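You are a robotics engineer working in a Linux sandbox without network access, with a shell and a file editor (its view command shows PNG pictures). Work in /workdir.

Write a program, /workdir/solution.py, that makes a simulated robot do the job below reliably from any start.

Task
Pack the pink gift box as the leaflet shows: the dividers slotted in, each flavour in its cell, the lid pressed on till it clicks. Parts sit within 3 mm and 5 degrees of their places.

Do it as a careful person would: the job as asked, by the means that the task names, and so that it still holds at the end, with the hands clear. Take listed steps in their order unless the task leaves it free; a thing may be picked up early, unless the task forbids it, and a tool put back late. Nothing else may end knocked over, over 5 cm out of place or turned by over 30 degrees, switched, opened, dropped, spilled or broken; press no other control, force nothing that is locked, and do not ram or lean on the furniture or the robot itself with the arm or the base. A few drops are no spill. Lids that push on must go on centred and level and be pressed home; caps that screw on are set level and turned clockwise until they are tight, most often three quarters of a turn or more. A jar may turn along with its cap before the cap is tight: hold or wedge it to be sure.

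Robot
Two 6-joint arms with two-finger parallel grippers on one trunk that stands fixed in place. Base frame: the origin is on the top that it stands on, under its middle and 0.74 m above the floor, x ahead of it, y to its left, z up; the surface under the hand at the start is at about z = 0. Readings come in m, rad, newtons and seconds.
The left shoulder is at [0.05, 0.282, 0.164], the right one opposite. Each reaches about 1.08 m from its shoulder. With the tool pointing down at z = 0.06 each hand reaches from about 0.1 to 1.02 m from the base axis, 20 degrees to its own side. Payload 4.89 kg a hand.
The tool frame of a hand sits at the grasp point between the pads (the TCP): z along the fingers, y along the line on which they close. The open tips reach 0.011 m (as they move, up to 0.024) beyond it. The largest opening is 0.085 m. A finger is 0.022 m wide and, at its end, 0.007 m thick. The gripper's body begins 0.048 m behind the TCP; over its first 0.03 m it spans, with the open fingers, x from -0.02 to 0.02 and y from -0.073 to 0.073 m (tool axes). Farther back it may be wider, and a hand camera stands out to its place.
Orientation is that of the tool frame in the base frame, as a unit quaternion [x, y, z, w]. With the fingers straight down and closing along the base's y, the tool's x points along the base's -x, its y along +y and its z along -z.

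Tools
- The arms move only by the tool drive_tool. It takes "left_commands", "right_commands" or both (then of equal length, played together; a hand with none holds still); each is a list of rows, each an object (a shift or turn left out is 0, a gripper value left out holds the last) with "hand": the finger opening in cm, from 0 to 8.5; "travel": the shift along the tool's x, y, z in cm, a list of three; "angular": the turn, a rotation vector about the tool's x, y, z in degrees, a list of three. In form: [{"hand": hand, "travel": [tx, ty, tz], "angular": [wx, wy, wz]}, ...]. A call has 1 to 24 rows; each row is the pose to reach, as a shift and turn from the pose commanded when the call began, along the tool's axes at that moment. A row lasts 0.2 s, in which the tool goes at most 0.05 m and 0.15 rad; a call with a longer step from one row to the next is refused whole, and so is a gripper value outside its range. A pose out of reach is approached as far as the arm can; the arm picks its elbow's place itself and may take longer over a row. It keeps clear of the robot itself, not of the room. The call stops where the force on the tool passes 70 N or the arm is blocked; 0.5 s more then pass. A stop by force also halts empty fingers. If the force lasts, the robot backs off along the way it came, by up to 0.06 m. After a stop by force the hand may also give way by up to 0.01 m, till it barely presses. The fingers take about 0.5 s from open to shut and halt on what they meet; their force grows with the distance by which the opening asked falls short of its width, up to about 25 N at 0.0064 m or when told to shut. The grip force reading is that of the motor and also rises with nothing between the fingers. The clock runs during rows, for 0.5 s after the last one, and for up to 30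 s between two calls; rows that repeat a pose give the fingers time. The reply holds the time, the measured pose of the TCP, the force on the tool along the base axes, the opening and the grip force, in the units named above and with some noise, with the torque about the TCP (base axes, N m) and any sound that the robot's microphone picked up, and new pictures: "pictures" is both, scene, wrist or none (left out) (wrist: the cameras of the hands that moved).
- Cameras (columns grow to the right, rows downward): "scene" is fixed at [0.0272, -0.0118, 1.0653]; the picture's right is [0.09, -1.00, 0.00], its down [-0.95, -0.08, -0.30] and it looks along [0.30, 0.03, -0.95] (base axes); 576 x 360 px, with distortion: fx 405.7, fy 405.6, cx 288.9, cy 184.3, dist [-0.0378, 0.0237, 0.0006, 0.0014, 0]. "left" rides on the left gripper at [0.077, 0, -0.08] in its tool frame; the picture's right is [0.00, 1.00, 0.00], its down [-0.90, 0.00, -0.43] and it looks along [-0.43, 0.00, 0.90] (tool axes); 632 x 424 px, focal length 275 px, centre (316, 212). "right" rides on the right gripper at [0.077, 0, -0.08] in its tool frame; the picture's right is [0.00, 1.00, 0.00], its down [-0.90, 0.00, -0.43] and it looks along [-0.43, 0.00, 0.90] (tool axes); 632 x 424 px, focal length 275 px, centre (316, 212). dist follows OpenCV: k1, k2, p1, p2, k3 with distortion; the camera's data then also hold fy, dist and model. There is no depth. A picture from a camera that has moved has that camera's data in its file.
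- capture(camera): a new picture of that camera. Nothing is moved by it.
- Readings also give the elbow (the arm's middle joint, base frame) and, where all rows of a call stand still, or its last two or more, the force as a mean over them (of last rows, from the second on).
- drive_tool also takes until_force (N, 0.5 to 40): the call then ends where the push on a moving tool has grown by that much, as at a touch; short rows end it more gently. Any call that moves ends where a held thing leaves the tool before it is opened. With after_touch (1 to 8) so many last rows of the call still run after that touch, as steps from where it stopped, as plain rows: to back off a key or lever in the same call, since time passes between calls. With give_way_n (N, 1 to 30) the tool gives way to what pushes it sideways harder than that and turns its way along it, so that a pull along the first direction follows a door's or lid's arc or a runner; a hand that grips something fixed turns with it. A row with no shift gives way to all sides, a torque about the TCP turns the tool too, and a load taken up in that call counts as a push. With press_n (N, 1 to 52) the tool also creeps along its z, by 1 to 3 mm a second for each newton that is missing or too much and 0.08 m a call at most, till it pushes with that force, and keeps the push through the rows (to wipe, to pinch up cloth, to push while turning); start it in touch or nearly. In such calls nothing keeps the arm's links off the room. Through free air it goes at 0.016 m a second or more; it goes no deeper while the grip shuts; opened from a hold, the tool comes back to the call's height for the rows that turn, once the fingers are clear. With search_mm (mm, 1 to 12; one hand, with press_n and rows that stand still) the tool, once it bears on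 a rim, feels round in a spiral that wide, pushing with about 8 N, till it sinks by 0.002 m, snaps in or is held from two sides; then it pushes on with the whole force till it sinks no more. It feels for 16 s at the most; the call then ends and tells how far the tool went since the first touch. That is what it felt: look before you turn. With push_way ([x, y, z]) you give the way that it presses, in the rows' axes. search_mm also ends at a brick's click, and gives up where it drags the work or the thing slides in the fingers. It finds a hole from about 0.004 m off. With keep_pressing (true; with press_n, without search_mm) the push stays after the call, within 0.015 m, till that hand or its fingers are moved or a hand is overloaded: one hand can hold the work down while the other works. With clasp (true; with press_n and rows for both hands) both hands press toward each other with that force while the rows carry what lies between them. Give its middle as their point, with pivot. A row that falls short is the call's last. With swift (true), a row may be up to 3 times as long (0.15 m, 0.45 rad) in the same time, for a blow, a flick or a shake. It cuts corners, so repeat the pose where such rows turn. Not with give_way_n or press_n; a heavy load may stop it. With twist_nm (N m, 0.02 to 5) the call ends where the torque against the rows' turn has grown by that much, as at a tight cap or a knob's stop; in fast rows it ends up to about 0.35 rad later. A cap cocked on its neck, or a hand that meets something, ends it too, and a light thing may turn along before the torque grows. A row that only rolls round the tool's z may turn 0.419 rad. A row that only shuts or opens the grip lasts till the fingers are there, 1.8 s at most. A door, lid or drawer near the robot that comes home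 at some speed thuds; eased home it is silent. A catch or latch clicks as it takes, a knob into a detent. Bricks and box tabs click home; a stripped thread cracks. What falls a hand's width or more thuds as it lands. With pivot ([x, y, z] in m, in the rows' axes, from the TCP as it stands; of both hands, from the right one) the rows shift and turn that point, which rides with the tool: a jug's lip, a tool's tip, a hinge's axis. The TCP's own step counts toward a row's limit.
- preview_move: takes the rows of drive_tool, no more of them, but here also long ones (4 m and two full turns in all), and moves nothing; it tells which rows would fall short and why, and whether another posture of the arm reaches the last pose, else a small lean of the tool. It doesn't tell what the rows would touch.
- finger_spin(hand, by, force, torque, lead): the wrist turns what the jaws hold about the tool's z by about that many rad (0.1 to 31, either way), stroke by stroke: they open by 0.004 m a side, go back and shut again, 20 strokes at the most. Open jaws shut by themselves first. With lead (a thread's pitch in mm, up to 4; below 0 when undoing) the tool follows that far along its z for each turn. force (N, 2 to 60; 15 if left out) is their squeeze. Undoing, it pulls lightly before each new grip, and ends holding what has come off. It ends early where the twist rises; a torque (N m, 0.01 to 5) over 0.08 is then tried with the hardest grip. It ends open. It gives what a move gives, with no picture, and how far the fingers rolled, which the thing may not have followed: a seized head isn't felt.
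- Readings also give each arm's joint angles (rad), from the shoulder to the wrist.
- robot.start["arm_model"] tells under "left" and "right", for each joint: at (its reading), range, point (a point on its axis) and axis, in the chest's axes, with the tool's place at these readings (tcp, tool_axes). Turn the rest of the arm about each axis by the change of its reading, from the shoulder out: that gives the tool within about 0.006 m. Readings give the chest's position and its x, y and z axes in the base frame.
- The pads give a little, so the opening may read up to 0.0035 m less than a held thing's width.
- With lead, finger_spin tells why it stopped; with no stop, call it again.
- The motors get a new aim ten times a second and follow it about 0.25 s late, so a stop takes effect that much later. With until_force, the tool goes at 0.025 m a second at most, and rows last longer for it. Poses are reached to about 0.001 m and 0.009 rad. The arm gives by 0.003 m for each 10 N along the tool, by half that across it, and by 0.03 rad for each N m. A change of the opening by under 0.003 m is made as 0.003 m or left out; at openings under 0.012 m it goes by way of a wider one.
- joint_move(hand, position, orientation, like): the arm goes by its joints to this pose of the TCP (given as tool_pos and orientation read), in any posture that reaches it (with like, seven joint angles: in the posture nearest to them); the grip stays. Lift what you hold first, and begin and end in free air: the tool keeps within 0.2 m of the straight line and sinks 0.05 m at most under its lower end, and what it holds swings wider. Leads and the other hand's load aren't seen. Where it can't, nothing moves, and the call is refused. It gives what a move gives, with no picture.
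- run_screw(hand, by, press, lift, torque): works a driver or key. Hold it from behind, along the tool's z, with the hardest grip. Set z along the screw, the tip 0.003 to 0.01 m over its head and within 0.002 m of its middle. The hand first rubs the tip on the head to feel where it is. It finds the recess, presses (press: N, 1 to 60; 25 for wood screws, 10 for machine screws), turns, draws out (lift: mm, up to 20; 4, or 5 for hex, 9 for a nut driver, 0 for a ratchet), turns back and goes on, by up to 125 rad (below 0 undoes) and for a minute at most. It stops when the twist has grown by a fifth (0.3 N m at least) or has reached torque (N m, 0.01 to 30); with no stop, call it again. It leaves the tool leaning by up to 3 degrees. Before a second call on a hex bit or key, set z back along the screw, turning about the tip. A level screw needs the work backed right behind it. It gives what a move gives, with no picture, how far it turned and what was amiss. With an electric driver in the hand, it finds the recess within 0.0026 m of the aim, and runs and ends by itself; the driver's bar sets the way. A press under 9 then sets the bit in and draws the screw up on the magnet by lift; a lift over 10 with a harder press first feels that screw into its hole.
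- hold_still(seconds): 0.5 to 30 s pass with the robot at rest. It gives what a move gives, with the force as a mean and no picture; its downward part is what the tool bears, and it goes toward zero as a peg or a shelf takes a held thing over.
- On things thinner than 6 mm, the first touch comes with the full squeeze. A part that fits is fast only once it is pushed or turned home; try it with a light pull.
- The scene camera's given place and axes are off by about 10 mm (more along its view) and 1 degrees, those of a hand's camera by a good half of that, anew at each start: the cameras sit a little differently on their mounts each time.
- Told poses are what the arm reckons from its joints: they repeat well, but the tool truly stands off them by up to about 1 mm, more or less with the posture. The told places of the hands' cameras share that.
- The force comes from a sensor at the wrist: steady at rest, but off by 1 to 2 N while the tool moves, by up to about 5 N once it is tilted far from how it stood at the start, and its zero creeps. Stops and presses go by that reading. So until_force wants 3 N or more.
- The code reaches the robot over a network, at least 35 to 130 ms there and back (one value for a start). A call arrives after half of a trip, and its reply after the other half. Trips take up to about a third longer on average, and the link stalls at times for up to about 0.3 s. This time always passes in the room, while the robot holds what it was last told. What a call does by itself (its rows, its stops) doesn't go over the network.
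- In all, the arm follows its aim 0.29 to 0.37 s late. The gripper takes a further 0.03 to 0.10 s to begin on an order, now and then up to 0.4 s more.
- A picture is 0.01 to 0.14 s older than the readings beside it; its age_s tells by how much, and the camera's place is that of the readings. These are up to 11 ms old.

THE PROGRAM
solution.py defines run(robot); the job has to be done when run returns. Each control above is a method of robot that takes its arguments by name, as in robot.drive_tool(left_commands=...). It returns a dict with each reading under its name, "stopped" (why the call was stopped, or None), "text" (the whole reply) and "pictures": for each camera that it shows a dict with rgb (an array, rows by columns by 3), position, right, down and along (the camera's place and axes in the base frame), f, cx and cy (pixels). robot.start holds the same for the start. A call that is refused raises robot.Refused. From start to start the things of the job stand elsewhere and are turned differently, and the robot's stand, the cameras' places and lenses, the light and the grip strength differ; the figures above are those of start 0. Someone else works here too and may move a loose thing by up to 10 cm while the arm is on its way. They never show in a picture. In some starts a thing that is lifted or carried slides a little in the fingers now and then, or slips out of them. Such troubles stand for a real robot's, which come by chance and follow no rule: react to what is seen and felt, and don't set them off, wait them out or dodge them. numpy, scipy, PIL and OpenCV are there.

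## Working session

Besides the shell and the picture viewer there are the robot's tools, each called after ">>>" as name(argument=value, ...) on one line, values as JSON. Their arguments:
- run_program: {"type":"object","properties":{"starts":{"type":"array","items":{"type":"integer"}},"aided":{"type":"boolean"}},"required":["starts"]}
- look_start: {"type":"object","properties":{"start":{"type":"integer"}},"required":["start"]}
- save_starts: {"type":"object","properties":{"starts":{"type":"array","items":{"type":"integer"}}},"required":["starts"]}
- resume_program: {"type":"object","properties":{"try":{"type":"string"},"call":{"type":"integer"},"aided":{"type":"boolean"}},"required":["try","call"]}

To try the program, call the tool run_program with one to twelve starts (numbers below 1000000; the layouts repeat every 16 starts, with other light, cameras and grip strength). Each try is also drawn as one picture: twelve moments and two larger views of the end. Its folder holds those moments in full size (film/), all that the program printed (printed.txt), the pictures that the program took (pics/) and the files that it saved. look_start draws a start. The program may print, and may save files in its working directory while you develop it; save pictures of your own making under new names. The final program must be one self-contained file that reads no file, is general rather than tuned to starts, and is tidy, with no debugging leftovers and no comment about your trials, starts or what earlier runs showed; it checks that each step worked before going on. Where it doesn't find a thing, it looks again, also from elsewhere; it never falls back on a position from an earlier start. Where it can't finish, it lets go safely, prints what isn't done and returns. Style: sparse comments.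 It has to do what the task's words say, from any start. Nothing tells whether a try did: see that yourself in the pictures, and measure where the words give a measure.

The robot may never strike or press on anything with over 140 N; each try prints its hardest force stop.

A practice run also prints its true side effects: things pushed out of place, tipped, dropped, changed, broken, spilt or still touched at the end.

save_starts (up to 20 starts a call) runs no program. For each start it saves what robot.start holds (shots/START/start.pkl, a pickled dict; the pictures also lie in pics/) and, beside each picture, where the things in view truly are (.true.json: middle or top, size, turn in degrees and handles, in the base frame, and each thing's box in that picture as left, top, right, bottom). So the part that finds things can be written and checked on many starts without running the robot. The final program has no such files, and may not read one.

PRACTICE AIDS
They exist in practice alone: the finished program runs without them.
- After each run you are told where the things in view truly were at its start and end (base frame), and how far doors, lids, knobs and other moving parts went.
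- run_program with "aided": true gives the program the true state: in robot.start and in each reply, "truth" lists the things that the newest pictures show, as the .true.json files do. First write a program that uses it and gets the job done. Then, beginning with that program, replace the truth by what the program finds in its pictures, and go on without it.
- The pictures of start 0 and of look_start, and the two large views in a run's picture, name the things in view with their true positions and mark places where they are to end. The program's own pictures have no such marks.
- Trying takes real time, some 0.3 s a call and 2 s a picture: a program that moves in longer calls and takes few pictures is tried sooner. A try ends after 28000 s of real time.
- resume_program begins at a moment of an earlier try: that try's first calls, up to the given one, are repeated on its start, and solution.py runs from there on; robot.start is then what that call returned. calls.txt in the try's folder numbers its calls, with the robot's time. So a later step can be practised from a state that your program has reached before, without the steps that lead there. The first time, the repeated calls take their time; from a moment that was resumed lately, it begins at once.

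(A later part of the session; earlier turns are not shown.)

View /tmp/a.png

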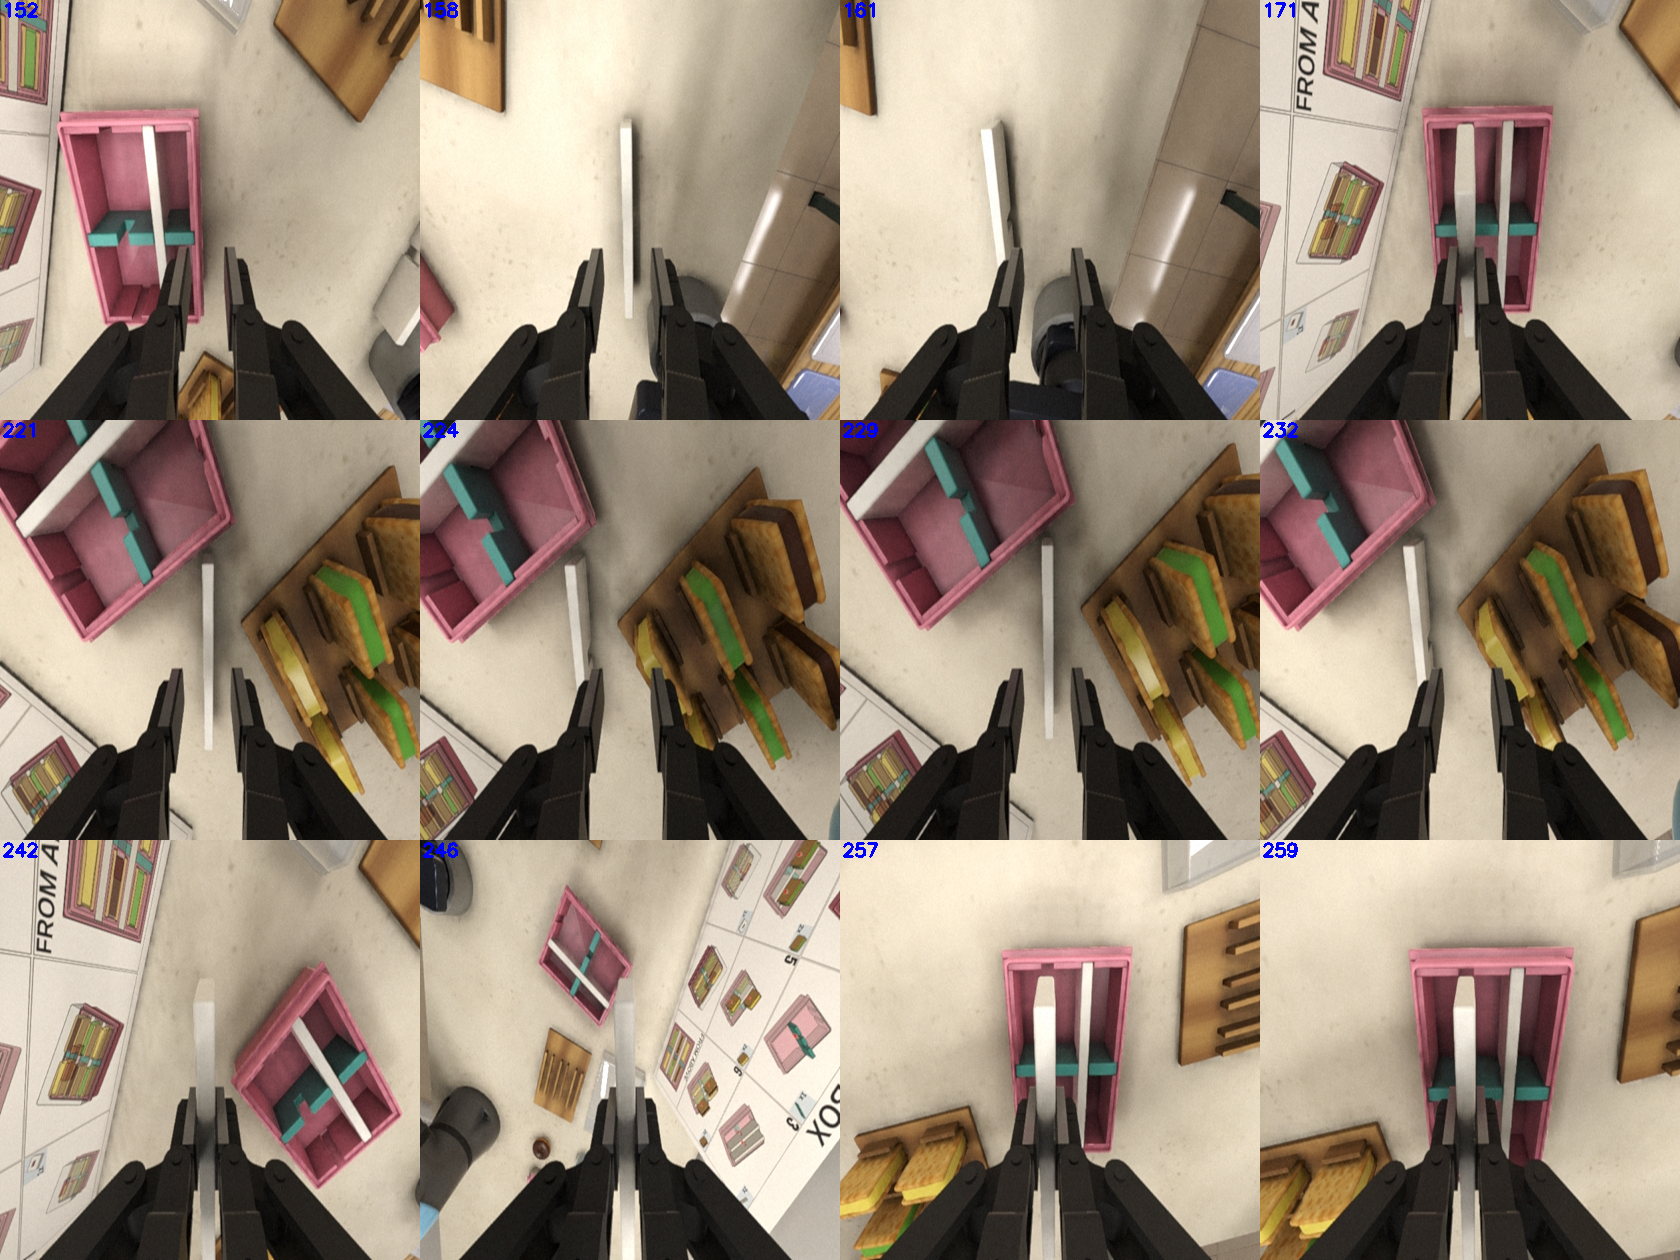

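```bash
cd /workdir && cat > solution.py <<'E'
import numpy as np
def run(robot):
    s = robot.start
    print(s["t"], s["right_tool_pos"], s["right_orientation"], s["right_force"], s["stopped"])
    print(s["text"][:600])
    for cam in ("scene", "right"):
        r = robot.capture(camera=cam)
        for t in r["truth"]:
            if any(k in str(t.get("name", t)) for k in ("pink gift", "white div")):
                print(cam, t)
E
```

```text
(no output)
```

>>> resume_program(try="026_start69", call=151, aided=true)

```text
start 69: the program ran to its end; ended at 212 s after 2 calls; force stops 0; side effects: gift long1 is still touched; picture: runs/027_start69/film.png
truly, at the start (base frame, m): pink gift box middle [0.41, 0.016, 0.023], turned 117.0 degrees; short teal divider middle [0.182, 0.037, 0.02], turned 27.0 degrees; long white divider middle [0.287, -0.235, 0.028], turned -95.0 degrees; long white divider middle [0.098, -0.095, 0.02], turned 103.0 degrees; pandan filled cracker middle [0.217, 0.284, 0.039], turned -97.0 degrees; vanilla filled cracker middle [0.274, 0.277, 0.039], turned -97.0 degrees; chocolate filled cracker middle [0.159, 0.291, 0.039], turned -97.0 degrees; pandan filled cracker middle [0.205, 0.189, 0.039], turned -97.0 degrees; vanilla filled cracker middle [0.263, 0.182, 0.039], turned -97.0 degrees; chocolate filled cracker middle [0.148, 0.196, 0.039], turned -97.0 degrees; clear gift box lid middle [0.436, -0.219, 0.032], turned -92.0 degrees; gift box leaflet middle [0.616, 0.068, 0.133], turned -90.0 degrees; divider rack middle [0.287, -0.235, 0.01], turned -95.0 degrees
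truly, at the end (base frame, m): pink gift box middle [0.301, -0.007, 0.023], turned 163.0 degrees; short teal divider middle [0.301, -0.007, 0.024], turned 73.0 degrees; long white divider middle [0.296, -0.025, 0.024], turned -17.0 degrees; long white divider middle [0.221, -0.017, 0.076], turned 45.0 degrees; pandan filled cracker middle [0.217, 0.284, 0.039], turned -97.0 degrees; vanilla filled cracker middle [0.274, 0.277, 0.039], turned -97.0 degrees; chocolate filled cracker middle [0.159, 0.291, 0.039], turned -97.0 degrees; pandan filled cracker middle [0.205, 0.189, 0.039], turned -97.0 degrees; vanilla filled cracker middle [0.263, 0.182, 0.039], turned -97.0 degrees; chocolate filled cracker middle [0.148, 0.196, 0.039], turned -97.0 degrees; clear gift box lid middle [0.436, -0.219, 0.032], turned -92.0 degrees; divider rack middle [0.287, -0.235, 0.01], turned -95.0 degrees; cracker rack middle [0.211, 0.236, 0.012], turned -97.0 degrees; gift box leaflet middle [0.616, 0.068, 0.133], turned -90.0 degrees; drink middle [0.395, -0.415, 0.02], turned -90.0 degrees
211.8 [0.2086, -0.0293, 0.1227] [-0.385, 0.923, 0.0, -0.001] [0.0, -0.6, 0.4] stopped in row 6 (right hand): the force on the tool changed by as much as was asked; the commanded pose now lies on the row's line, as far along as the tool got
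t: 211.8
left_tool_pos: [0.432, 0.6722, 0.4242]
left_orientation: [-0.435, 0.9, 0.0, 0.003]
left_force: [0.3, 0.2, 0.3]
left_ft_torque: [-0.05, 0.04, 0.01]
left_opening: 0.0853
left_finger_force: 0.0
left_joint angles: [-0.899, -0.133, 0.0, 1.496, 1.368, 1.569, 0.0]
left_elbow: [0.0309, 0.3719, 0.5849]
right_tool_pos: [0.2086, -0.0293, 0.1227]
right_orientation: [-0.385, 0.923, 0.0, -0.001]
right_force: [0.0, -0.6, 0.4]
right_ft_torque: [0.05, 0.02, 0.0]
right_opening: 0.0099
right_finger_force: 24.7
right_joint angles: [0.881, -0.061, 0.0, 2.238, 2.176, 1.571, 0.091]
right_elbow: [0.038, -0.4
scene {'name': 'pink gift box', 'centre': [0.301, -0.007, 0.023], 'size': [0.164, 0.123, 0.046], 'yaw': 163.0, 'tilt': 0, 'foot_top_z': [0.0, 0.046]}
scene {'name': 'long white divider', 'centre': [0.296, -0.025, 0.024], 'size': [0.149, 0.01, 0.04], 'yaw': -17.0, 'tilt': 1, 'foot_top_z': [0.004, 0.044]}
right {'name': 'pink gift box', 'centre': [0.301, -0.007, 0.023], 'size': [0.164, 0.123, 0.046], 'yaw': 163.0, 'tilt': 0, 'foot_top_z': [0.0, 0.046]}
right {'name': 'long white divider', 'centre': [0.296, -0.025, 0.024], 'size': [0.149, 0.01, 0.04], 'yaw': -17.0, 'tilt': 1, 'foot_top_z': [0.004, 0.044]}
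right {'name': 'long white divider', 'centre': [0.221, -0.017, 0.076], 'size': [0.149, 0.01, 0.04], 'yaw': 45.0, 'tilt': 18, 'foot_top_z': [0.033, 0.119]}
```

>>> resume_program(try="026_start69", call=147, aided=true)

```text
start 69: the program ran to its end; ended at 206 s after 2 calls; force stops 0; side effects: gift long1 is still touched; picture: runs/028_start69/film.png
truly, at the start (base frame, m): pink gift box middle [0.41, 0.016, 0.023], turned 117.0 degrees; short teal divider middle [0.182, 0.037, 0.02], turned 27.0 degrees; long white divider middle [0.287, -0.235, 0.028], turned -95.0 degrees; long white divider middle [0.098, -0.095, 0.02], turned 103.0 degrees; pandan filled cracker middle [0.217, 0.284, 0.039], turned -97.0 degrees; vanilla filled cracker middle [0.274, 0.277, 0.039], turned -97.0 degrees; chocolate filled cracker middle [0.159, 0.291, 0.039], turned -97.0 degrees; pandan filled cracker middle [0.205, 0.189, 0.039], turned -97.0 degrees; vanilla filled cracker middle [0.263, 0.182, 0.039], turned -97.0 degrees; chocolate filled cracker middle [0.148, 0.196, 0.039], turned -97.0 degrees; clear gift box lid middle [0.436, -0.219, 0.032], turned -92.0 degrees; gift box leaflet middle [0.616, 0.068, 0.133], turned -90.0 degrees; divider rack middle [0.287, -0.235, 0.01], turned -95.0 degrees
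truly, at the end (base frame, m): pink gift box middle [0.304, -0.008, 0.023], turned 163.0 degrees; short teal divider middle [0.304, -0.009, 0.024], turned 73.0 degrees; long white divider middle [0.299, -0.026, 0.024], turned -16.0 degrees; long white divider middle [0.28, -0.039, 0.086], turned 134.0 degrees; pandan filled cracker middle [0.217, 0.284, 0.039], turned -97.0 degrees; vanilla filled cracker middle [0.274, 0.277, 0.039], turned -97.0 degrees; chocolate filled cracker middle [0.159, 0.291, 0.039], turned -97.0 degrees; pandan filled cracker middle [0.205, 0.189, 0.039], turned -97.0 degrees; vanilla filled cracker middle [0.263, 0.182, 0.039], turned -97.0 degrees; chocolate filled cracker middle [0.148, 0.196, 0.039], turned -97.0 degrees; clear gift box lid middle [0.436, -0.219, 0.032], turned -92.0 degrees; divider rack middle [0.287, -0.235, 0.01], turned -95.0 degrees; cracker rack middle [0.211, 0.236, 0.012], turned -97.0 degrees; gift box leaflet middle [0.616, 0.068, 0.133], turned -90.0 degrees; drink middle [0.395, -0.415, 0.02], turned -90.0 degrees
205.6 [0.2897, -0.0503, 0.1355] [0.923, -0.384, 0.003, -0.002] [2.9, 1.1, 2.9] None
t: 205.6
left_tool_pos: [0.432, 0.6719, 0.4242]
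left_orientation: [-0.434, 0.901, 0.0, 0.003]
left_force: [0.4, 0.2, 0.5]
left_ft_torque: [-0.03, 0.06, 0.01]
left_opening: 0.0853
left_finger_force: 0.0
left_joint angles: [-0.899, -0.133, 0.0, 1.496, 1.368, 1.569, 0.0]
left_elbow: [0.0309, 0.3719, 0.5849]
right_tool_pos: [0.2897, -0.0503, 0.1355]
right_orientation: [0.923, -0.384, 0.003, -0.002]
right_force: [2.9, 1.1, 2.9]
right_ft_torque: [0.14, -0.01, -0.14]
right_opening: 0.0099
right_finger_force: 24.7
right_joint angles: [0.703, -0.038, 0.0, 2.18, 2.147, 1.573, -1.649]
right_elbow: [0.043
scene {'name': 'pink gift box', 'centre': [0.304, -0.008, 0.023], 'size': [0.164, 0.123, 0.046], 'yaw': 163.0, 'tilt': 0, 'foot_top_z': [0.0, 0.046]}
scene {'name': 'long white divider', 'centre': [0.299, -0.026, 0.024], 'size': [0.149, 0.01, 0.04], 'yaw': -16.0, 'tilt': 1, 'foot_top_z': [0.004, 0.044]}
scene {'name': 'long white divider', 'centre': [0.28, -0.039, 0.086], 'size': [0.149, 0.01, 0.04], 'yaw': 134.0, 'tilt': 24, 'foot_top_z': [0.037, 0.135]}
right {'name': 'pink gift box', 'centre': [0.304, -0.008, 0.023], 'size': [0.164, 0.123, 0.046], 'yaw': 163.0, 'tilt': 0, 'foot_top_z': [0.0, 0.046]}
right {'name': 'long white divider', 'centre': [0.299, -0.026, 0.024], 'size': [0.149, 0.01, 0.04], 'yaw': -16.0, 'tilt': 1, 'foot_top_z': [0.004, 0.044]}
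right {'name': 'long white divider', 'centre': [0.28, -0.039, 0.086], 'size': [0.149, 0.01, 0.04], 'yaw': 134.0, 'tilt': 24, 'foot_top_z': [0.037, 0.135]}
```

>>> resume_program(try="026_start69", call=145, aided=true)

```text
start 69: the program ran to its end; ended at 203 s after 2 calls; force stops 0; side effects: gift long1 is still touched; picture: runs/029_start69/film.png
truly, at the start (base frame, m): pink gift box middle [0.41, 0.016, 0.023], turned 117.0 degrees; short teal divider middle [0.182, 0.037, 0.02], turned 27.0 degrees; long white divider middle [0.287, -0.235, 0.028], turned -95.0 degrees; long white divider middle [0.098, -0.095, 0.02], turned 103.0 degrees; pandan filled cracker middle [0.217, 0.284, 0.039], turned -97.0 degrees; vanilla filled cracker middle [0.274, 0.277, 0.039], turned -97.0 degrees; chocolate filled cracker middle [0.159, 0.291, 0.039], turned -97.0 degrees; pandan filled cracker middle [0.205, 0.189, 0.039], turned -97.0 degrees; vanilla filled cracker middle [0.263, 0.182, 0.039], turned -97.0 degrees; chocolate filled cracker middle [0.148, 0.196, 0.039], turned -97.0 degrees; clear gift box lid middle [0.436, -0.219, 0.032], turned -92.0 degrees; gift box leaflet middle [0.616, 0.068, 0.133], turned -90.0 degrees; divider rack middle [0.287, -0.235, 0.01], turned -95.0 degrees
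truly, at the end (base frame, m): pink gift box middle [0.41, 0.016, 0.023], turned 117.0 degrees; short teal divider middle [0.41, 0.016, 0.024], turned 27.0 degrees; long white divider middle [0.394, 0.008, 0.024], turned -63.0 degrees; long white divider middle [0.429, 0.021, 0.086], turned 117.0 degrees; pandan filled cracker middle [0.217, 0.284, 0.039], turned -97.0 degrees; vanilla filled cracker middle [0.274, 0.277, 0.039], turned -97.0 degrees; chocolate filled cracker middle [0.159, 0.291, 0.039], turned -97.0 degrees; pandan filled cracker middle [0.205, 0.189, 0.039], turned -97.0 degrees; vanilla filled cracker middle [0.263, 0.182, 0.039], turned -97.0 degrees; chocolate filled cracker middle [0.148, 0.196, 0.039], turned -97.0 degrees; clear gift box lid middle [0.436, -0.219, 0.032], turned -92.0 degrees; gift box leaflet middle [0.616, 0.068, 0.133], turned -90.0 degrees; divider rack middle [0.287, -0.235, 0.01], turned -95.0 degrees; cracker rack middle [0.211, 0.236, 0.012], turned -97.0 degrees
203.3 [0.4359, 0.0076, 0.135] [0.85, -0.526, 0.001, 0.002] [-0.3, -0.4, 0.8] None
taken
scene {'name': 'pink gift box', 'centre': [0.41, 0.016, 0.023], 'size': [0.164, 0.123, 0.046], 'yaw': 117.0, 'tilt': 0, 'foot_top_z': [0.0, 0.046]}
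scene {'name': 'long white divider', 'centre': [0.394, 0.008, 0.024], 'size': [0.149, 0.01, 0.04], 'yaw': -63.0, 'tilt': 0, 'foot_top_z': [0.004, 0.044]}
scene {'name': 'long white divider', 'centre': [0.429, 0.021, 0.086], 'size': [0.149, 0.01, 0.04], 'yaw': 117.0, 'tilt': 24, 'foot_top_z': [0.037, 0.135]}
right {'name': 'pink gift box', 'centre': [0.41, 0.016, 0.023], 'size': [0.164, 0.123, 0.046], 'yaw': 117.0, 'tilt': 0, 'foot_top_z': [0.0, 0.046]}
right {'name': 'long white divider', 'centre': [0.394, 0.008, 0.024], 'size': [0.149, 0.01, 0.04], 'yaw': -63.0, 'tilt': 0, 'foot_top_z': [0.004, 0.044]}
right {'name': 'long white divider', 'centre': [0.429, 0.021, 0.086], 'size': [0.149, 0.01, 0.04], 'yaw': 117.0, 'tilt': 24, 'foot_top_z': [0.037, 0.135]}
```

```bash
cd /workdir && cp final_v2.py /tmp/keep_final_v2.py && cat src/d_arm.py
```

```text
# ---------------------------------------------------------------- arms

UPPER_ARM, FOREARM, WRIST, HAND = 0.425, 0.392, 0.1, 0.242
SHOULDER_OFFSET, WRIST_OFFSET = 0.138, 0.134
TUCKED = 0.45
NO_LOAD = np.zeros((0, 4))


def block(frame, half, radius=0.0):
    return inverse(frame), np.asarray(half, float), radius


def capsule(a, b, radius):
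    a, b = np.asarray(a, float), np.asarray(b, float)
    along = unit(b - a)
    across = unit(np.cross(along, [0.3, 0.5, 0.8]))
    return block(pose((a + b) / 2, np.c_[along, across, np.cross(along, across)]), (norm(b - a) / 2, 0, 0), radius)


def distance(points, obstacle):
    into, half, radius = obstacle
    over = np.abs(apply(into, points)) - half
    return norm(np.maximum(over, 0)) + np.minimum(over.max(-1), 0) - radius


MAST = [capsule((0, 0, -0.02), (0, 0, 0.03), 0.046),
        block(shift(-0.02, 0, 0.1), (0.075, 0.022, 0.012), 0.004),
        capsule((0, 0, 0.08), (-0.25, 0, 0.8), 0.022)]


def hand_spheres(opening):
    """Fingers, linkage, palm and camera as spheres (x, y, z, radius) in the tool frame."""
    half, reach = opening / 2, finger_reach(opening)
    balls = [(0, 0, -0.085, 0.04), (0, 0, -0.13, 0.043), (0, 0, -0.17, 0.043),
             (0.055, 0, -0.105, 0.018), (0.082, 0.008, -0.09, 0.02), (0.082, -0.008, -0.09, 0.02)]
    for side in (-1, 1):
        balls += [(x, side * (half + 0.0038), reach - z, 0.004) for x in (-0.0075, 0, 0.0075) for z in (0.004, 0.012)]
        balls += [(x, side * (half + 0.007), reach - 0.028, 0.008) for x in (-0.005, 0.005)]
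        balls += [(0, side * (half + 0.012), reach - 0.052, 0.016), (0, side * (0.042 + 0.3 * half), -0.075, 0.02)]
    return np.array(balls)


def finger_reach(opening):
    """How far the finger tips stand out beyond the grasp point."""
    return 0.0243 - 0.0133 * (max(opening - 0.01, 0) / 0.075) ** 2.2


class Arm:
    def __init__(self, robot, side):
        self.robot, self.side = robot, side
        self.sign = 1 if side == "left" else -1
        model = robot.start["arm_model"][side]
        self.base = np.array(model["point"][0]) + robot.start["chest position"]
        self.limits = np.abs(np.array(model["range"])[[0, 3, 6], 1]) - 0.05
        self.lens, self.calibrated = np.eye(4), False
        self.load, self.heard = NO_LOAD, ""
        self.bias = np.zeros(3), np.eye(3)
        self.read(robot.start)
        self.mount = inverse(self.tool) @ told_camera(robot.start["pictures"][side])
        self.aim, self.grip = self.tool.copy(), min(self.opening, 0.085)

    def read(self, reply):
        self.reply = reply
        self.told = pose(reply[self.side + "_tool_pos"], Rotation.from_quat(reply[self.side + "_orientation"]).as_matrix())
        self.tool = pose(self.told[:3, 3] + self.bias[0], self.bias[1] @ self.told[:3, :3])
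        self.opening = reply[self.side + "_opening"]
        self.force = np.array(reply.get(self.side + "_mean force", reply[self.side + "_force"]))

    def call(self, control, path, **options):
        try:
            return control(**{self.side + "_commands": self.rows(path)}, **options)
        except self.robot.Refused as refusal:
            raise Trouble(f"the robot refused a move: {refusal}") from None

    def look(self):
        """Takes a picture and ties the pose readings to the camera's."""
        picture = Picture(self, self.robot.capture(camera=self.side)["pictures"][self.side], self.opening)
        self.tool, self.aim = picture.tool, picture.tool
        self.bias = self.tool[:3, 3] - self.told[:3, 3], self.tool[:3, :3] @ self.told[:3, :3].T
        return picture

    def wrist_axes(self, position, along):
        offset = position - HAND * along - self.base
        radius = np.maximum(np.hypot(offset[:, 0], offset[:, 1]), WRIST_OFFSET)
        heading = np.arctan2(offset[:, 1], offset[:, 0]) + self.sign * np.arcsin(WRIST_OFFSET / radius)
        ahead = np.stack([np.cos(heading), np.sin(heading), 0 * heading], 1)
        inward = self.sign * np.cross(ahead, Z)
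        return heading, ahead, inward, self.sign * unit(np.cross(inward, along))

    def posture(self, tools):
        """Links as (end, end, radius), the last joint's angle, and whether the joints allow each pose."""
        position, along = tools[:, :3, 3], tools[:, :3, 2]
        heading, ahead, inward, knuckle = self.wrist_axes(position, along)
        hub = position - HAND * along
        wrist = hub - WRIST * knuckle
        forward, rise = np.sum((wrist - self.base) * ahead, 1), wrist[:, 2] - self.base[2]
        cosine = (forward ** 2 + rise ** 2 - UPPER_ARM ** 2 - FOREARM ** 2) / (2 * UPPER_ARM * FOREARM)
        bend = np.arccos(np.clip(cosine, -1, 1))
        lean = np.arctan2(forward, rise) - np.arctan2(FOREARM * np.sin(bend), UPPER_ARM + FOREARM * np.cos(bend))
        elbow = self.base + UPPER_ARM * (np.sin(lean)[:, None] * ahead + np.cos(lean)[:, None] * Z)
        roll = np.arctan2(np.sum(tools[:, :3, 1] * knuckle, 1), -np.sum(tools[:, :3, 0] * knuckle, 1))
        allowed = ((np.abs(np.stack([heading, bend, roll], 1)) < self.limits).all(1) & (bend > 0.2)
                   & (np.abs(np.sum(along * inward, 1)) < 0.93) & (norm((hub - self.base)[:, :2]) > WRIST_OFFSET + 0.02))
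        base = self.base + 0 * hub
        links = [(base - 0.16 * Z, base + 0.02 * Z, 0.064),
                 (base + 0.04 * inward, base + 0.15 * inward, 0.08),
                 (base + SHOULDER_OFFSET * inward, elbow + SHOULDER_OFFSET * inward, 0.052),
                 (elbow + 0.02 * inward, elbow + 0.15 * inward, 0.057),
                 (elbow, wrist - WRIST_OFFSET * inward, 0.04),
                 (wrist - 0.145 * inward, wrist, 0.042),
                 (wrist - 0.01 * knuckle, hub + 0.01 * knuckle, 0.042),
                 (hub - 0.02 * along, hub + 0.09 * along, 0.042)]
        return links, roll, allowed

    def rolled(self, position, along, roll):
        """Tool poses with a given angle of the last joint."""
        knuckle = self.wrist_axes(position, along)[3]
        across = -knuckle * np.cos(roll)[:, None] - np.cross(along, knuckle) * np.sin(roll)[:, None]
        tools = np.tile(np.eye(4), (len(position), 1, 1))
        tools[:, :3] = np.stack([across, np.cross(along, across), along, position], 2)
        return tools

    def as_obstacles(self, tool=None):
        tool = self.aim if tool is None else tool
        links = [capsule(a[0], b[0], radius) for a, b, radius in self.posture(tool[None])[0]]
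        return links + [block(tool @ shift(*ball[:3]), (0, 0, 0), ball[3]) for ball in hand_spheres(self.grip)]

    def clearance(self, tools, obstacles, opening=None, load=None):
        """Least distance to the obstacles and to the arm's own links for each pose; -1 where it is out of reach."""
        tools = np.asarray(tools)
        links, _, allowed = self.posture(tools)
        balls = np.vstack([hand_spheres(self.grip if opening is None else opening), self.load if load is None else load])
        hand = np.einsum("nij,kj->nki", tools[:, :3, :3], balls[:, :3]) + tools[:, None, :3, 3]
        shares = np.linspace(0, 1, 8)[None, :, None]
        chain = [a[:, None] + shares * (b - a)[:, None] for a, b, _ in links[2:]]
        points = np.concatenate(chain + [hand], 1)
        radii = np.r_[np.repeat([link[2] for link in links[2:]], 8), balls[:, 3]]
        least = np.where(allowed, 1.0, -1.0)
        for obstacle in obstacles:
            least = np.minimum(least, (distance(points, obstacle) - radii).min(1))
        for (a, b, radius), first in zip(links[:3] + links[4:5], (32, 32, 32, 48)):
            along, offset = (b - a)[:, None], points[:, first:] - a[:, None]
            share = np.clip(np.sum(offset * along, 2) / np.sum(along * along, 2), 0, 1)
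            least = np.minimum(least, (norm(offset - share[..., None] * along) - radius - radii[first:]).min(1))
        return least

    def sweep(self, a, b):
        """Poses from a to b, along a line or an arc about the arm's base, that keep the last joint in range."""
        ends = np.array([a, b])
        rolls = self.posture(ends)[1]
        share = np.linspace(0, 1, 3 + int(max(gap(a, b)[0] / 0.02, abs(rolls[1] - rolls[0]) / 0.1, gap(a, b)[1] / 0.1)))
        mix = np.c_[1 - share, share]
        position = mix @ ends[:, :3, 3]
        offset = ends[:, :3, 3] - self.base
        bearing = np.arctan2(offset[:, 1], offset[:, 0])
        if abs(bearing[1] - bearing[0]) > 1.0:
            around = np.c_[np.cos(mix @ bearing), np.sin(mix @ bearing)]
            position[:, :2] = self.base[:2] + (mix @ norm(offset[:, :2]))[:, None] * around
        return self.rolled(position, unit(mix @ ends[:, :3, 2]), mix @ rolls)

    def routes(self, goal, obstacles):
        """Clear paths to the goal, the plainest first."""
        start = self.aim
        ends = np.array([start, goal])
        start_room, goal_room = self.clearance(ends, obstacles)
        if goal_room < 0:
            return
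        rolls = self.posture(ends)[1]

        def stop(position, share):
            along = unit((1 - share) * start[:3, 2] + share * goal[:3, 2])
            return self.rolled(np.array([position]), along[None], np.array([rolls @ [1 - share, share]]))[0]

        def raised(tool, height):
            return shift(z=max(0, height - tool[2, 3])) @ tool

        def drawn_in(tool, share):
            offset = (tool[:3, 3] - self.base) * (1, 1, 0)
            return stop(tool[:3, 3] - offset * max(0, 1 - TUCKED / norm(offset)), share)

        def options():
            yield []
            top = max(start[2, 3], goal[2, 3])
            for height in (top, top + 0.04, top + 0.1, top + 0.18):
                up, over = raised(start, height), raised(goal, height)
                yield [up, over]
                yield [up, drawn_in(up, 0), drawn_in(over, 1), over]
                yield [up, stop([0.3, (start[1, 3] + goal[1, 3]) / 2, height], 0.5), over]
                yield [up, stop([0.3, start[1, 3], height], 0), stop([0.3, goal[1, 3], height], 1), over]
            chance = np.random.default_rng(0)
            for _ in range(150):
                yield [stop(end[:3, 3] + chance.uniform([-0.15, -0.15, 0], [0.2, 0.15, 0.2]), share)
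                       for end, share in ((start, chance.uniform(0, 0.4)), (goal, chance.uniform(0.6, 1)))]

        for stops in options():
            stops = [start, *stops, goal]
            path = np.concatenate([self.sweep(a, b) for a, b in zip(stops, stops[1:])])
            wanted = np.minimum(0.018, np.minimum(start_room + 0.2 * norm(path[:, :3, 3] - start[:3, 3]),
                                                  goal_room + 0.2 * norm(path[:, :3, 3] - goal[:3, 3]))) - 0.002
            if (self.clearance(path, obstacles) > wanted).all():
                yield path

    def rows(self, path):
        rows, last = [], np.zeros(3)
        for step in inverse(self.aim) @ np.asarray(path):
            short = rotvec(step)
            last = min(short, short - 2 * np.pi * unit(short), key=lambda vector: norm(vector - last))
            rows.append({"hand": 100 * self.grip, "travel": (100 * step[:3, 3]).tolist(), "angular": np.degrees(last).tolist()})
        return rows

    def reaches(self, path):
        """Asks the robot whether it would follow these poses."""
        reply = self.call(self.robot.preview_move, path)
        if any("fall short" in key for key in reply): print("PREVIEW", reply["text"][:220])  #DBG
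        return not any("fall short" in key for key in reply)

    def follow(self, path, pace=1.0, rest=0, **options):
        """Drives through the poses; returns False if the arm stopped or fell short."""
        path = [self.aim, *path]
        costs = [max(far / 0.045, angle / 0.135) / pace for far, angle in map(gap, path, path[1:])]
        marks = np.r_[0, np.cumsum(costs) + 1e-9 * np.arange(1, len(path))]
        places = np.interp(np.linspace(0, marks[-1], 1 + max(1, int(np.ceil(marks[-1]))))[1:], marks, np.arange(len(path)))
        steps = [blend(path[int(at)], path[min(int(at) + 1, len(path) - 1)], at % 1) for at in places]
        steps += steps[-1:] * rest
        while steps:
            now, steps = steps[:21], steps[21:]
            self.read(self.call(self.robot.drive_tool, now, **options))
            self.heard += str(self.reply.get("heard", ""))
            short = self.reply["stopped"] or any("out of reach" in key for key in self.reply)
            self.aim = self.tool.copy() if short else now[-1]
            if short and "as much as was asked" not in str(short): print("STOP", self.reply["stopped"], [v for k, v in self.reply.items() if "out of reach" in k])  #DBG
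            if len(self.load) and ("left the tool" in str(short) or self.opening < self.grip + 0.0015):
                self.load = NO_LOAD
                raise Trouble("it slipped out of the fingers")
            if short:
                return False
        return True

    def move(self, path, pace=1.0, rest=0):
        if not self.follow(path, pace, rest):
            raise Trouble("the hand was stopped on its way")

        if opening != self.grip:
            self.grip = opening
            self.follow([self.aim], rest=1)

    def parked(self, heading):
        """A pose up and out of the other arm's way."""
        bearing = self.sign * (heading - 0.3)
        position = self.base + [TUCKED * np.cos(bearing), TUCKED * np.sin(bearing), 0.26]
        return self.rolled(position[None], -Z[None], np.zeros(1))[0]

    def is_parked(self, heading):
        return bool(gap(self.aim, self.parked(heading))[0] < 0.02)
```

```bash
cd /workdir && cp final_v2.py solution.py && cat src/b_shapes.py src/c_see.py | head -520
```

```text
# ---------------------------------------------------------------- the parts

def corners(low, high):
    return np.array(list(itertools.product(*zip(low, high))))


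def slab(length, width, bottom, top, stuff, x=0.0, y=0.0):
    return (x - length / 2, y - width / 2, bottom), (x + length / 2, y + width / 2, top), stuff


class Shape:
    """A part as a union of blocks; x runs along it and z points up from the middle of its foot.

    creased lists the axes whose faces stand out from their neighbours when they are uppermost.
    """

    def __init__(self, blocks, spacing=0.003, creased=()):
        self.creased, self.hidden, self.unchecked = creased, -1.0, ()
        self.low, self.high = (np.array([item[i] for item in blocks]) for i in (0, 1))
        names = [item[2] for item in blocks]
        self.stuff = np.array(names + [""])
        self.rank = np.array([len(names) - names.index(name) for name in names] + [0])
        self.size = self.high.max(0) - self.low.min(0)
        self.top = self.high[:, 2].max()
        self.corners = corners(self.low.min(0), self.high.max(0))
        self.middle = self.corners.mean(0)
        points, tangents = [], []
        for low, high, name in zip(self.low, self.high, names):
            for a, b in itertools.combinations(corners(low, high), 2):
                along, length = unit(b - a), norm(b - a)
                if np.count_nonzero(along) == 1 and length > 0.004 and name not in FLAVOURS:
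                    count, inset = max(6, round(length / spacing)), min(0.003, 0.35 * length) * along
                    points += list(np.linspace(a + inset, b - inset, count))
                    tangents += [along] * count
        self.points, self.tangents = np.array(points), np.array(tangents)

    def above(self, height):
        """The shape without what a rack or the box hides."""
        part, kept = copy.copy(self), self.points[:, 2] > height
        part.points, part.tangents, part.hidden = self.points[kept], self.tangents[kept], height
        return part

    def in_hand(self):
        """The shape from close by, where creases are faint and a filling glares; a biscuit's ends count most."""
        part = copy.copy(self)
        part.creased, part.unchecked = (), FLAVOURS
        if "biscuit" in self.stuff:
            kept = (self.tangents[:, 1] != 0) | (np.arange(len(self.points)) % 4 == 0)
            part.points, part.tangents = self.points[kept], self.tangents[kept]
        return part

    def cast(self, eye, rays):
        """The first block that each ray meets (-1 for none), the axis of the face it meets, and how far off."""
        rays = np.where(np.abs(rays) < 1e-9, 1e-9, rays)[:, None]
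        first, second = (self.low - eye) / rays, (self.high - eye) / rays
        entry = np.minimum(first, second)
        far = np.where((entry.max(2) < np.maximum(first, second).min(2)) & (entry.max(2) > 0), entry.max(2), np.inf)
        hit, rows = far.argmin(1), np.arange(len(far))
        return np.where(np.isfinite(far.min(1)), hit, -1), entry[rows, hit].argmax(1), far.min(1)


def biscuit(side):
    return slab(0.0587, 0.0048, 0.0014, 0.0601, "biscuit", y=side * 0.0079)


def cracker(flavour):
    filling = [slab(0.0566 - 2 * a, 0.011, 0.002 + b, 0.0586 - b, flavour) for a, b in ((0, 0.006), (0.002, 0.002), (0.006, 0))]
    return Shape([biscuit(-1), biscuit(1)] + filling, creased=(0, 2))


def gift_box(stuff):
    return Shape([slab(0.156, 0.1151, 0.042, 0.045, stuff), slab(0.1641, 0.1231, 0.0321, 0.0328, stuff),
                  slab(0.1537, 0.1127, 0, 0.042, stuff)], spacing=0.005)


DIVIDERS, FLAVOURS = ("teal", "white"), ("pandan", "vanilla", "chocolate")
SHAPES = {
    "box": gift_box("pink"),
    "box under lid": gift_box("pale pink"),
    "teal": Shape([slab(0.1075, 0.0093, 0, 0.0184, "teal"), slab(0.0245, 0.0093, 0.017, 0.0392, "teal")]
                  + [slab(0.029, 0.0093, 0.017, 0.0392, "teal", side * 0.03925) for side in (-1, 1)]),
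    "white": Shape([slab(0.1485, 0.0098, 0.02, 0.0392, "white")]
                   + [slab(0.0685, 0.0098, 0, 0.022, "white", side * 0.04) for side in (-1, 1)], creased=(0, 1, 2)),
    "lid": Shape([slab(0.0583, 0.0113, 0.0406, 0.0623, "pink")], spacing=0.002),
    **{flavour: cracker(flavour) for flavour in FLAVOURS}}
BULK = {"box": (0.164, 0.123, 0.046), "teal": (0.108, 0.01, 0.04), "white": (0.149, 0.01, 0.04),
        "lid": (0.163, 0.122, 0.04), **dict.fromkeys(FLAVOURS, (0.061, 0.022, 0.061))}


def symmetries(kind):
    """The turns that leave a part as it is."""
    centre = shift(*SHAPES[kind].middle)
    return [centre @ turn(Y, quarter * np.pi / 2) @ turn(Z, flip) @ inverse(centre)
            for quarter in range(4 if kind in FLAVOURS else 1) for flip in (0, np.pi)]


# The leaflet's steps, each with the part's place in the box's frame.
FLOOR, RIM, LID_SEAT = 0.004, 0.046, 0.034
FROM_ABOVE = (("vanilla", "chocolate"), ("chocolate", "pandan"), ("pandan", "vanilla"))
STEPS = ([("teal", upright((0, 0, FLOOR), np.pi / 2))]
         + [("white", shift(0, side * 0.0185, FLOOR)) for side in (-1, 1)]
         + [(flavour, shift(0.0765 * (row.index(flavour) - 0.5), 0.037 * (1 - number), FLOOR))
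            for flavour in FLAVOURS for number, row in enumerate(FROM_ABOVE) if flavour in row]
         + [("lid", shift(z=LID_SEAT))])


# ---------------------------------------------------------------- seeing

TABLE_TINT = np.array([1.0, 0.96, 0.87], np.float32)
HUES = {"pink": (353, 17, 0.2), "pale pink": (357, 19, 0.06), "teal": (158, 33, 0.11), "pandan": (95, 27, 0.22),
        "vanilla": (56, 11, 0.3), "biscuit": (35, 9, 0.38), "chocolate": (12, 16, 0.14)}
RACK_HUE = 34
EDGE_TINTS = {"pink": (1, -1.04, 0), "pale pink": (2.5, -2.6, 0), "teal": (-1.4, 1, 0.5)}


def told_camera(shot):
    return pose(shot["position"], Rotation.from_matrix(np.c_[shot["right"], shot["down"], shot["along"]]).as_matrix())


def ramp(value, low, high):
    return np.clip((value - low) / (high - low), 0, 1)


def sample(image, pixels):
    pixels = np.asarray(pixels, np.float32)
    grid = pixels.reshape(len(pixels), -1, 2)
    values = cv2.remap(image, grid, None, cv2.INTER_LINEAR, borderMode=cv2.BORDER_CONSTANT)
    return values.reshape(pixels.shape[:-1] + image.shape[2:])


def gripper_corners(opening):
    half, reach = opening / 2, finger_reach(opening)
    solids = [corners((-0.038, -0.04, -0.1), (0.038, 0.04, -0.066))]
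    for side in ([1, 1, 1], [1, -1, 1]):
        pad = corners((-0.011, half, reach - 0.04), (0.011, half + 0.011, reach - 0.001))
        link = corners((-0.014, half - 0.001, reach - 0.06), (0.014, half + 0.023, reach - 0.034))
        root = corners((-0.02, 0.008, -0.09), (0.02, 0.045 + 0.35 * half, -0.07))
        solids += [np.vstack([pad, link]) * side, np.vstack([link, root]) * side]
    return solids


class Picture:
    """One picture of a hand camera, with its colours taken relative to the table's."""

    def __init__(self, arm, shot, opening):
        self.arm, self.told, self.opening = arm, told_camera(shot), opening
        self.focal, self.middle = shot["f"], np.array([shot["cx"], shot["cy"]]) - 0.5
        rgb = cv2.GaussianBlur(shot["rgb"].astype(np.float32), (0, 0), 0.7)
        few = rgb[::4, ::4].reshape(-1, 3)
        pale = few[(few.min(1) > 0.62 * few.max(1)) & (few.max(1) > 0.5 * np.percentile(few.max(1), 90))]
        self.rgb = rgb / np.median(pale if len(pale) > 200 else few, 0) * TABLE_TINT
        self.maps = {}

    @property
    def camera(self):
        return self.told @ self.arm.lens

    @property
    def tool(self):
        return self.told @ inverse(self.arm.mount)

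    def project(self, points, camera=None):
        local = apply(inverse(self.camera if camera is None else camera), points)
        return self.middle + self.focal * local[..., :2] / np.maximum(local[..., 2:], 1e-3)

    def rays(self, pixels):
        flat = (pixels - self.middle) / self.focal
        return np.concatenate([flat, np.ones_like(flat[..., :1])], -1) @ self.camera[:3, :3].T

    def colour(self, name):
        """How much each pixel looks like the named stuff, from 0 to 1."""
        if name not in self.maps:
            hue, strength, light = cv2.split(cv2.cvtColor(self.rgb, cv2.COLOR_RGB2HSV))
            if name == "white":
                likeness = ramp(strength, 0.3, 0.2) * ramp(light, 0.3, 0.45)
            else:
                middle, spread, least = HUES[name]
                off = np.abs((hue - middle + 180) % 360 - 180)
                likeness = ramp(off, spread + 3, spread - 3) * ramp(strength, least - 0.06, least + 0.06) * ramp(light, 0.08, 0.14)
                if name == "chocolate":
                    likeness *= ramp(light, 0.9, 0.7) * ramp(strength, 0.8, 0.66)
            self.maps[name] = likeness.astype(np.float32)
        return self.maps[name]

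    def brightness(self):
        """High where a pixel is lighter and less yellow than the table."""
        return 3 * np.clip(self.rgb[..., 2], 0.75, 1.15) + 3 * np.clip(self.rgb[..., 2] - self.rgb[..., 0], -0.15, 0)

    def baked(self):
        """High on biscuit, which is lighter than the wooden racks."""
        return self.colour("biscuit") * ramp(self.rgb[..., 0], 0.4, 1.0)

    def open_view(self, covers=()):
        """1 where neither the gripper nor one of the covers (corner points) is in the way."""
        mask = np.ones(self.rgb.shape[:2], np.uint8)
        for points in [apply(self.tool, solid) for solid in gripper_corners(self.opening)] + list(covers):
            outline = cv2.convexHull(np.clip(self.project(points), -5000, 5000).round().astype(np.int32))
            cv2.fillConvexPoly(mask, outline, 0)
        margin = 5 if self.arm.calibrated else 41
        return cv2.erode(mask, np.ones((margin, margin), np.uint8)).astype(np.float32)

    def shows(self, point):
        return sample(self.open_view(), self.project(point[None]))[0] > 0.99

    def edges(self, shape, frame, mask):
        """Points on the shape's visible edges, their outward normals in the picture, and what lies inside."""
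        points = apply(frame, shape.points)
        pixels = self.project(points)
        along = self.project(points + 0.001 * shape.tangents @ frame[:3, :3].T) - pixels
        normals = unit(along) @ [[0, 1], [-1, 0]]
        eye = apply(inverse(frame), self.camera[:3, 3])
        (a, a_face, a_far), (b, b_face, b_far) = (
            shape.cast(eye, self.rays(pixels + side * normals) @ frame[:3, :3]) for side in (-0.6, 0.6))
        depth = apply(inverse(self.camera), points)[:, 2]
        uppermost = np.abs(frame[2, :3]).argmax()
        a_top, b_top = a_face == uppermost, b_face == uppermost
        swap = (shape.rank[b] > shape.rank[a]) | ((shape.rank[b] == shape.rank[a]) & b_top & ~a_top)
        normals[swap] *= -1
        inner, on_top = np.where(swap, b, a), np.where(swap, b_top, a_top)
        differ = (shape.stuff[a] != shape.stuff[b]) | ((uppermost in shape.creased) & (a_top != b_top))
        seen = np.maximum(a_far, b_far) > depth - 0.002
        keep = differ & seen & (inner >= 0) & (sample(mask, pixels) > 0.99)
        keep &= norm(along) > 0.25 * self.focal * 0.001 / np.abs(depth)
        return shape.points[keep], pixels[keep], normals[keep], shape.stuff[inner[keep]], on_top[keep]

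    def faces(self, shape, frame, mask):
        """Pixels that the shape should fill, with the stuff at each."""
        outline = self.project(apply(frame, shape.corners))
        low, high = np.maximum(outline.min(0), 0), np.minimum(outline.max(0), mask.shape[::-1])
        pixels = low + np.random.default_rng(0).random((700, 2)) * np.maximum(high - low, 0)
        eye, rays = apply(inverse(frame), self.camera[:3, 3]), self.rays(pixels) @ frame[:3, :3]
        hit, _, far = shape.cast(eye, rays)
        keep = (hit >= 0) & (eye[2] + np.minimum(far, 9) * rays[:, 2] > shape.hidden) & (sample(mask, pixels) > 0.99)
        return pixels[keep], shape.stuff[hit[keep]]

    def snap_to_edges(self, shape, frame, mask, reach):
        """For each visible edge point: where the picture shows it along its normal, and how clearly."""
        points, pixels, normals, stuff, on_top = self.edges(shape, frame, mask)
        if not len(points):
            return points, pixels, normals, np.zeros(0)
        offsets = np.arange(-reach - 2.5, reach + 2.6, 0.5)
        lines = pixels[:, None] + offsets[:, None] * normals[:, None]
        sideways = (normals @ [[0, 1], [-1, 0]])[:, None]
        profile = np.mean([sample(self.rgb, lines + step * sideways) for step in (-2, -1, 0, 1, 2)], 0)
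        change = profile[:, 6:-4] - profile[:, 4:-6]
        slope = norm(change)
        fits = sample(mask, lines)[:, 10:] * sample(mask, lines)[:, :-10]
        for name in set(stuff):
            mine = stuff == name
            if name in EDGE_TINTS:
                slope[mine] = np.maximum(-change[mine] @ EDGE_TINTS[name], 0)
            like = sample(self.colour(name), lines[mine])
            inside, outside = np.maximum(like[:, :-10], like[:, 2:-8]), np.minimum(like[:, 10:], like[:, 8:-2])
            top, darker = on_top[mine, None], change[mine][..., 2 if name == "white" else 0] < 0
            by_colour = ramp(inside - outside, 0, 0.6)
            if name == "white":
                fits[mine] *= inside * np.where(top & ~darker, 0.25, 1)
            elif name == "biscuit":
                fits[mine] *= np.maximum(by_colour, 0.8 * inside * (top & darker))
            else:
                fits[mine] *= by_colour
        merit = fits * slope / (slope + np.where(stuff == "white", 0.02, 0.06)[:, None])
        at = np.argmax(merit * (1 - 0.3 * (offsets[5:-5] / reach) ** 2), 1)
        rows = np.arange(len(at))
        clear = merit[rows, at]
        for _ in range(3):
            at = np.clip(at, 1, slope.shape[1] - 2)
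            at = at - 1 + np.argmax([slope[rows, at - 1], slope[rows, at], slope[rows, at + 1]], 0)
        clear *= (at > 0) & (at < slope.shape[1] - 1)
        at = np.clip(at, 1, slope.shape[1] - 2)
        before, peak, after = (slope[rows, at + step] for step in (-1, 0, 1))
        fine = np.clip(0.5 * (after - before) / np.maximum(2 * peak - before - after, 1e-6), -1, 1)
        return points, pixels + (offsets[5:-5][at] + 0.5 * fine)[:, None] * normals, normals, clear


def nudge(change):
    return pose(change[:3], Rotation.from_rotvec(change[3:6]).as_matrix())


def no_covers(picture):
    return ()


def fit(shape, frame, pictures, slack, reaches=(8, 5, 3, 2), covers=no_covers, calibrate=False):
    """Moves the frame till the shape's edges lie on those in the pictures.

    slack holds the expected error along and about the frame's axes; covers gives what hides the shape in a
    picture. With calibrate the camera's mount is solved too. Returns the frame and the share of visible edge
    points that were found where they belong.
    """
    spread = np.r_[slack, np.array([0.006, 0.006, 0.012, 0.01, 0.01, 0.01]) * calibrate]
    free = np.flatnonzero(spread)
    change, start, arm = np.zeros(12), frame, pictures[0].arm
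    lens = arm.lens
    masks = [picture.open_view(covers(picture)) for picture in pictures]
    for reach in reaches:
        found = [picture.snap_to_edges(shape, frame, mask, reach) for picture, mask in zip(pictures, masks)]
        clear = np.concatenate([edge[3] for edge in found])
        if len(clear) < min(12, len(free)):
            return start, 0.0

        def misses(trial):
            moved, bent = start @ nudge(trial), lens @ nudge(trial[6:])
            return np.concatenate([
                np.sum((picture.project(apply(moved, points), picture.told @ bent if calibrate else None)
                        - pixels) * normals, 1) for picture, (points, pixels, normals, _) in zip(pictures, found)])

        miss = misses(change)
        slopes = np.stack([(misses(change + 1e-5 * np.eye(12)[i]) - miss) / 1e-5 for i in free], 1)
        step = np.zeros(len(free))
        for scale in (reach, reach / 2, reach / 3, reach / 4, reach / 4):
            weights = clear ** 2 / (1 + ((miss + slopes @ step) / scale) ** 2) ** 2
            step = -np.linalg.solve(slopes.T * weights @ slopes + np.diag(spread[free] ** -2.0),
                                    slopes.T @ (weights * miss) + change[free] / spread[free] ** 2)
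        change[free] += step
        frame = start @ nudge(change)
        if calibrate:
            arm.lens = lens @ nudge(change[6:])
    fit.last = (found, miss + slopes @ step, clear, slopes, weights)  #DBG
    return frame, float(np.mean(ramp(clear, 0.15, 0.45) * ramp(np.abs(miss + slopes @ step), 1.6, 0.8)))
```

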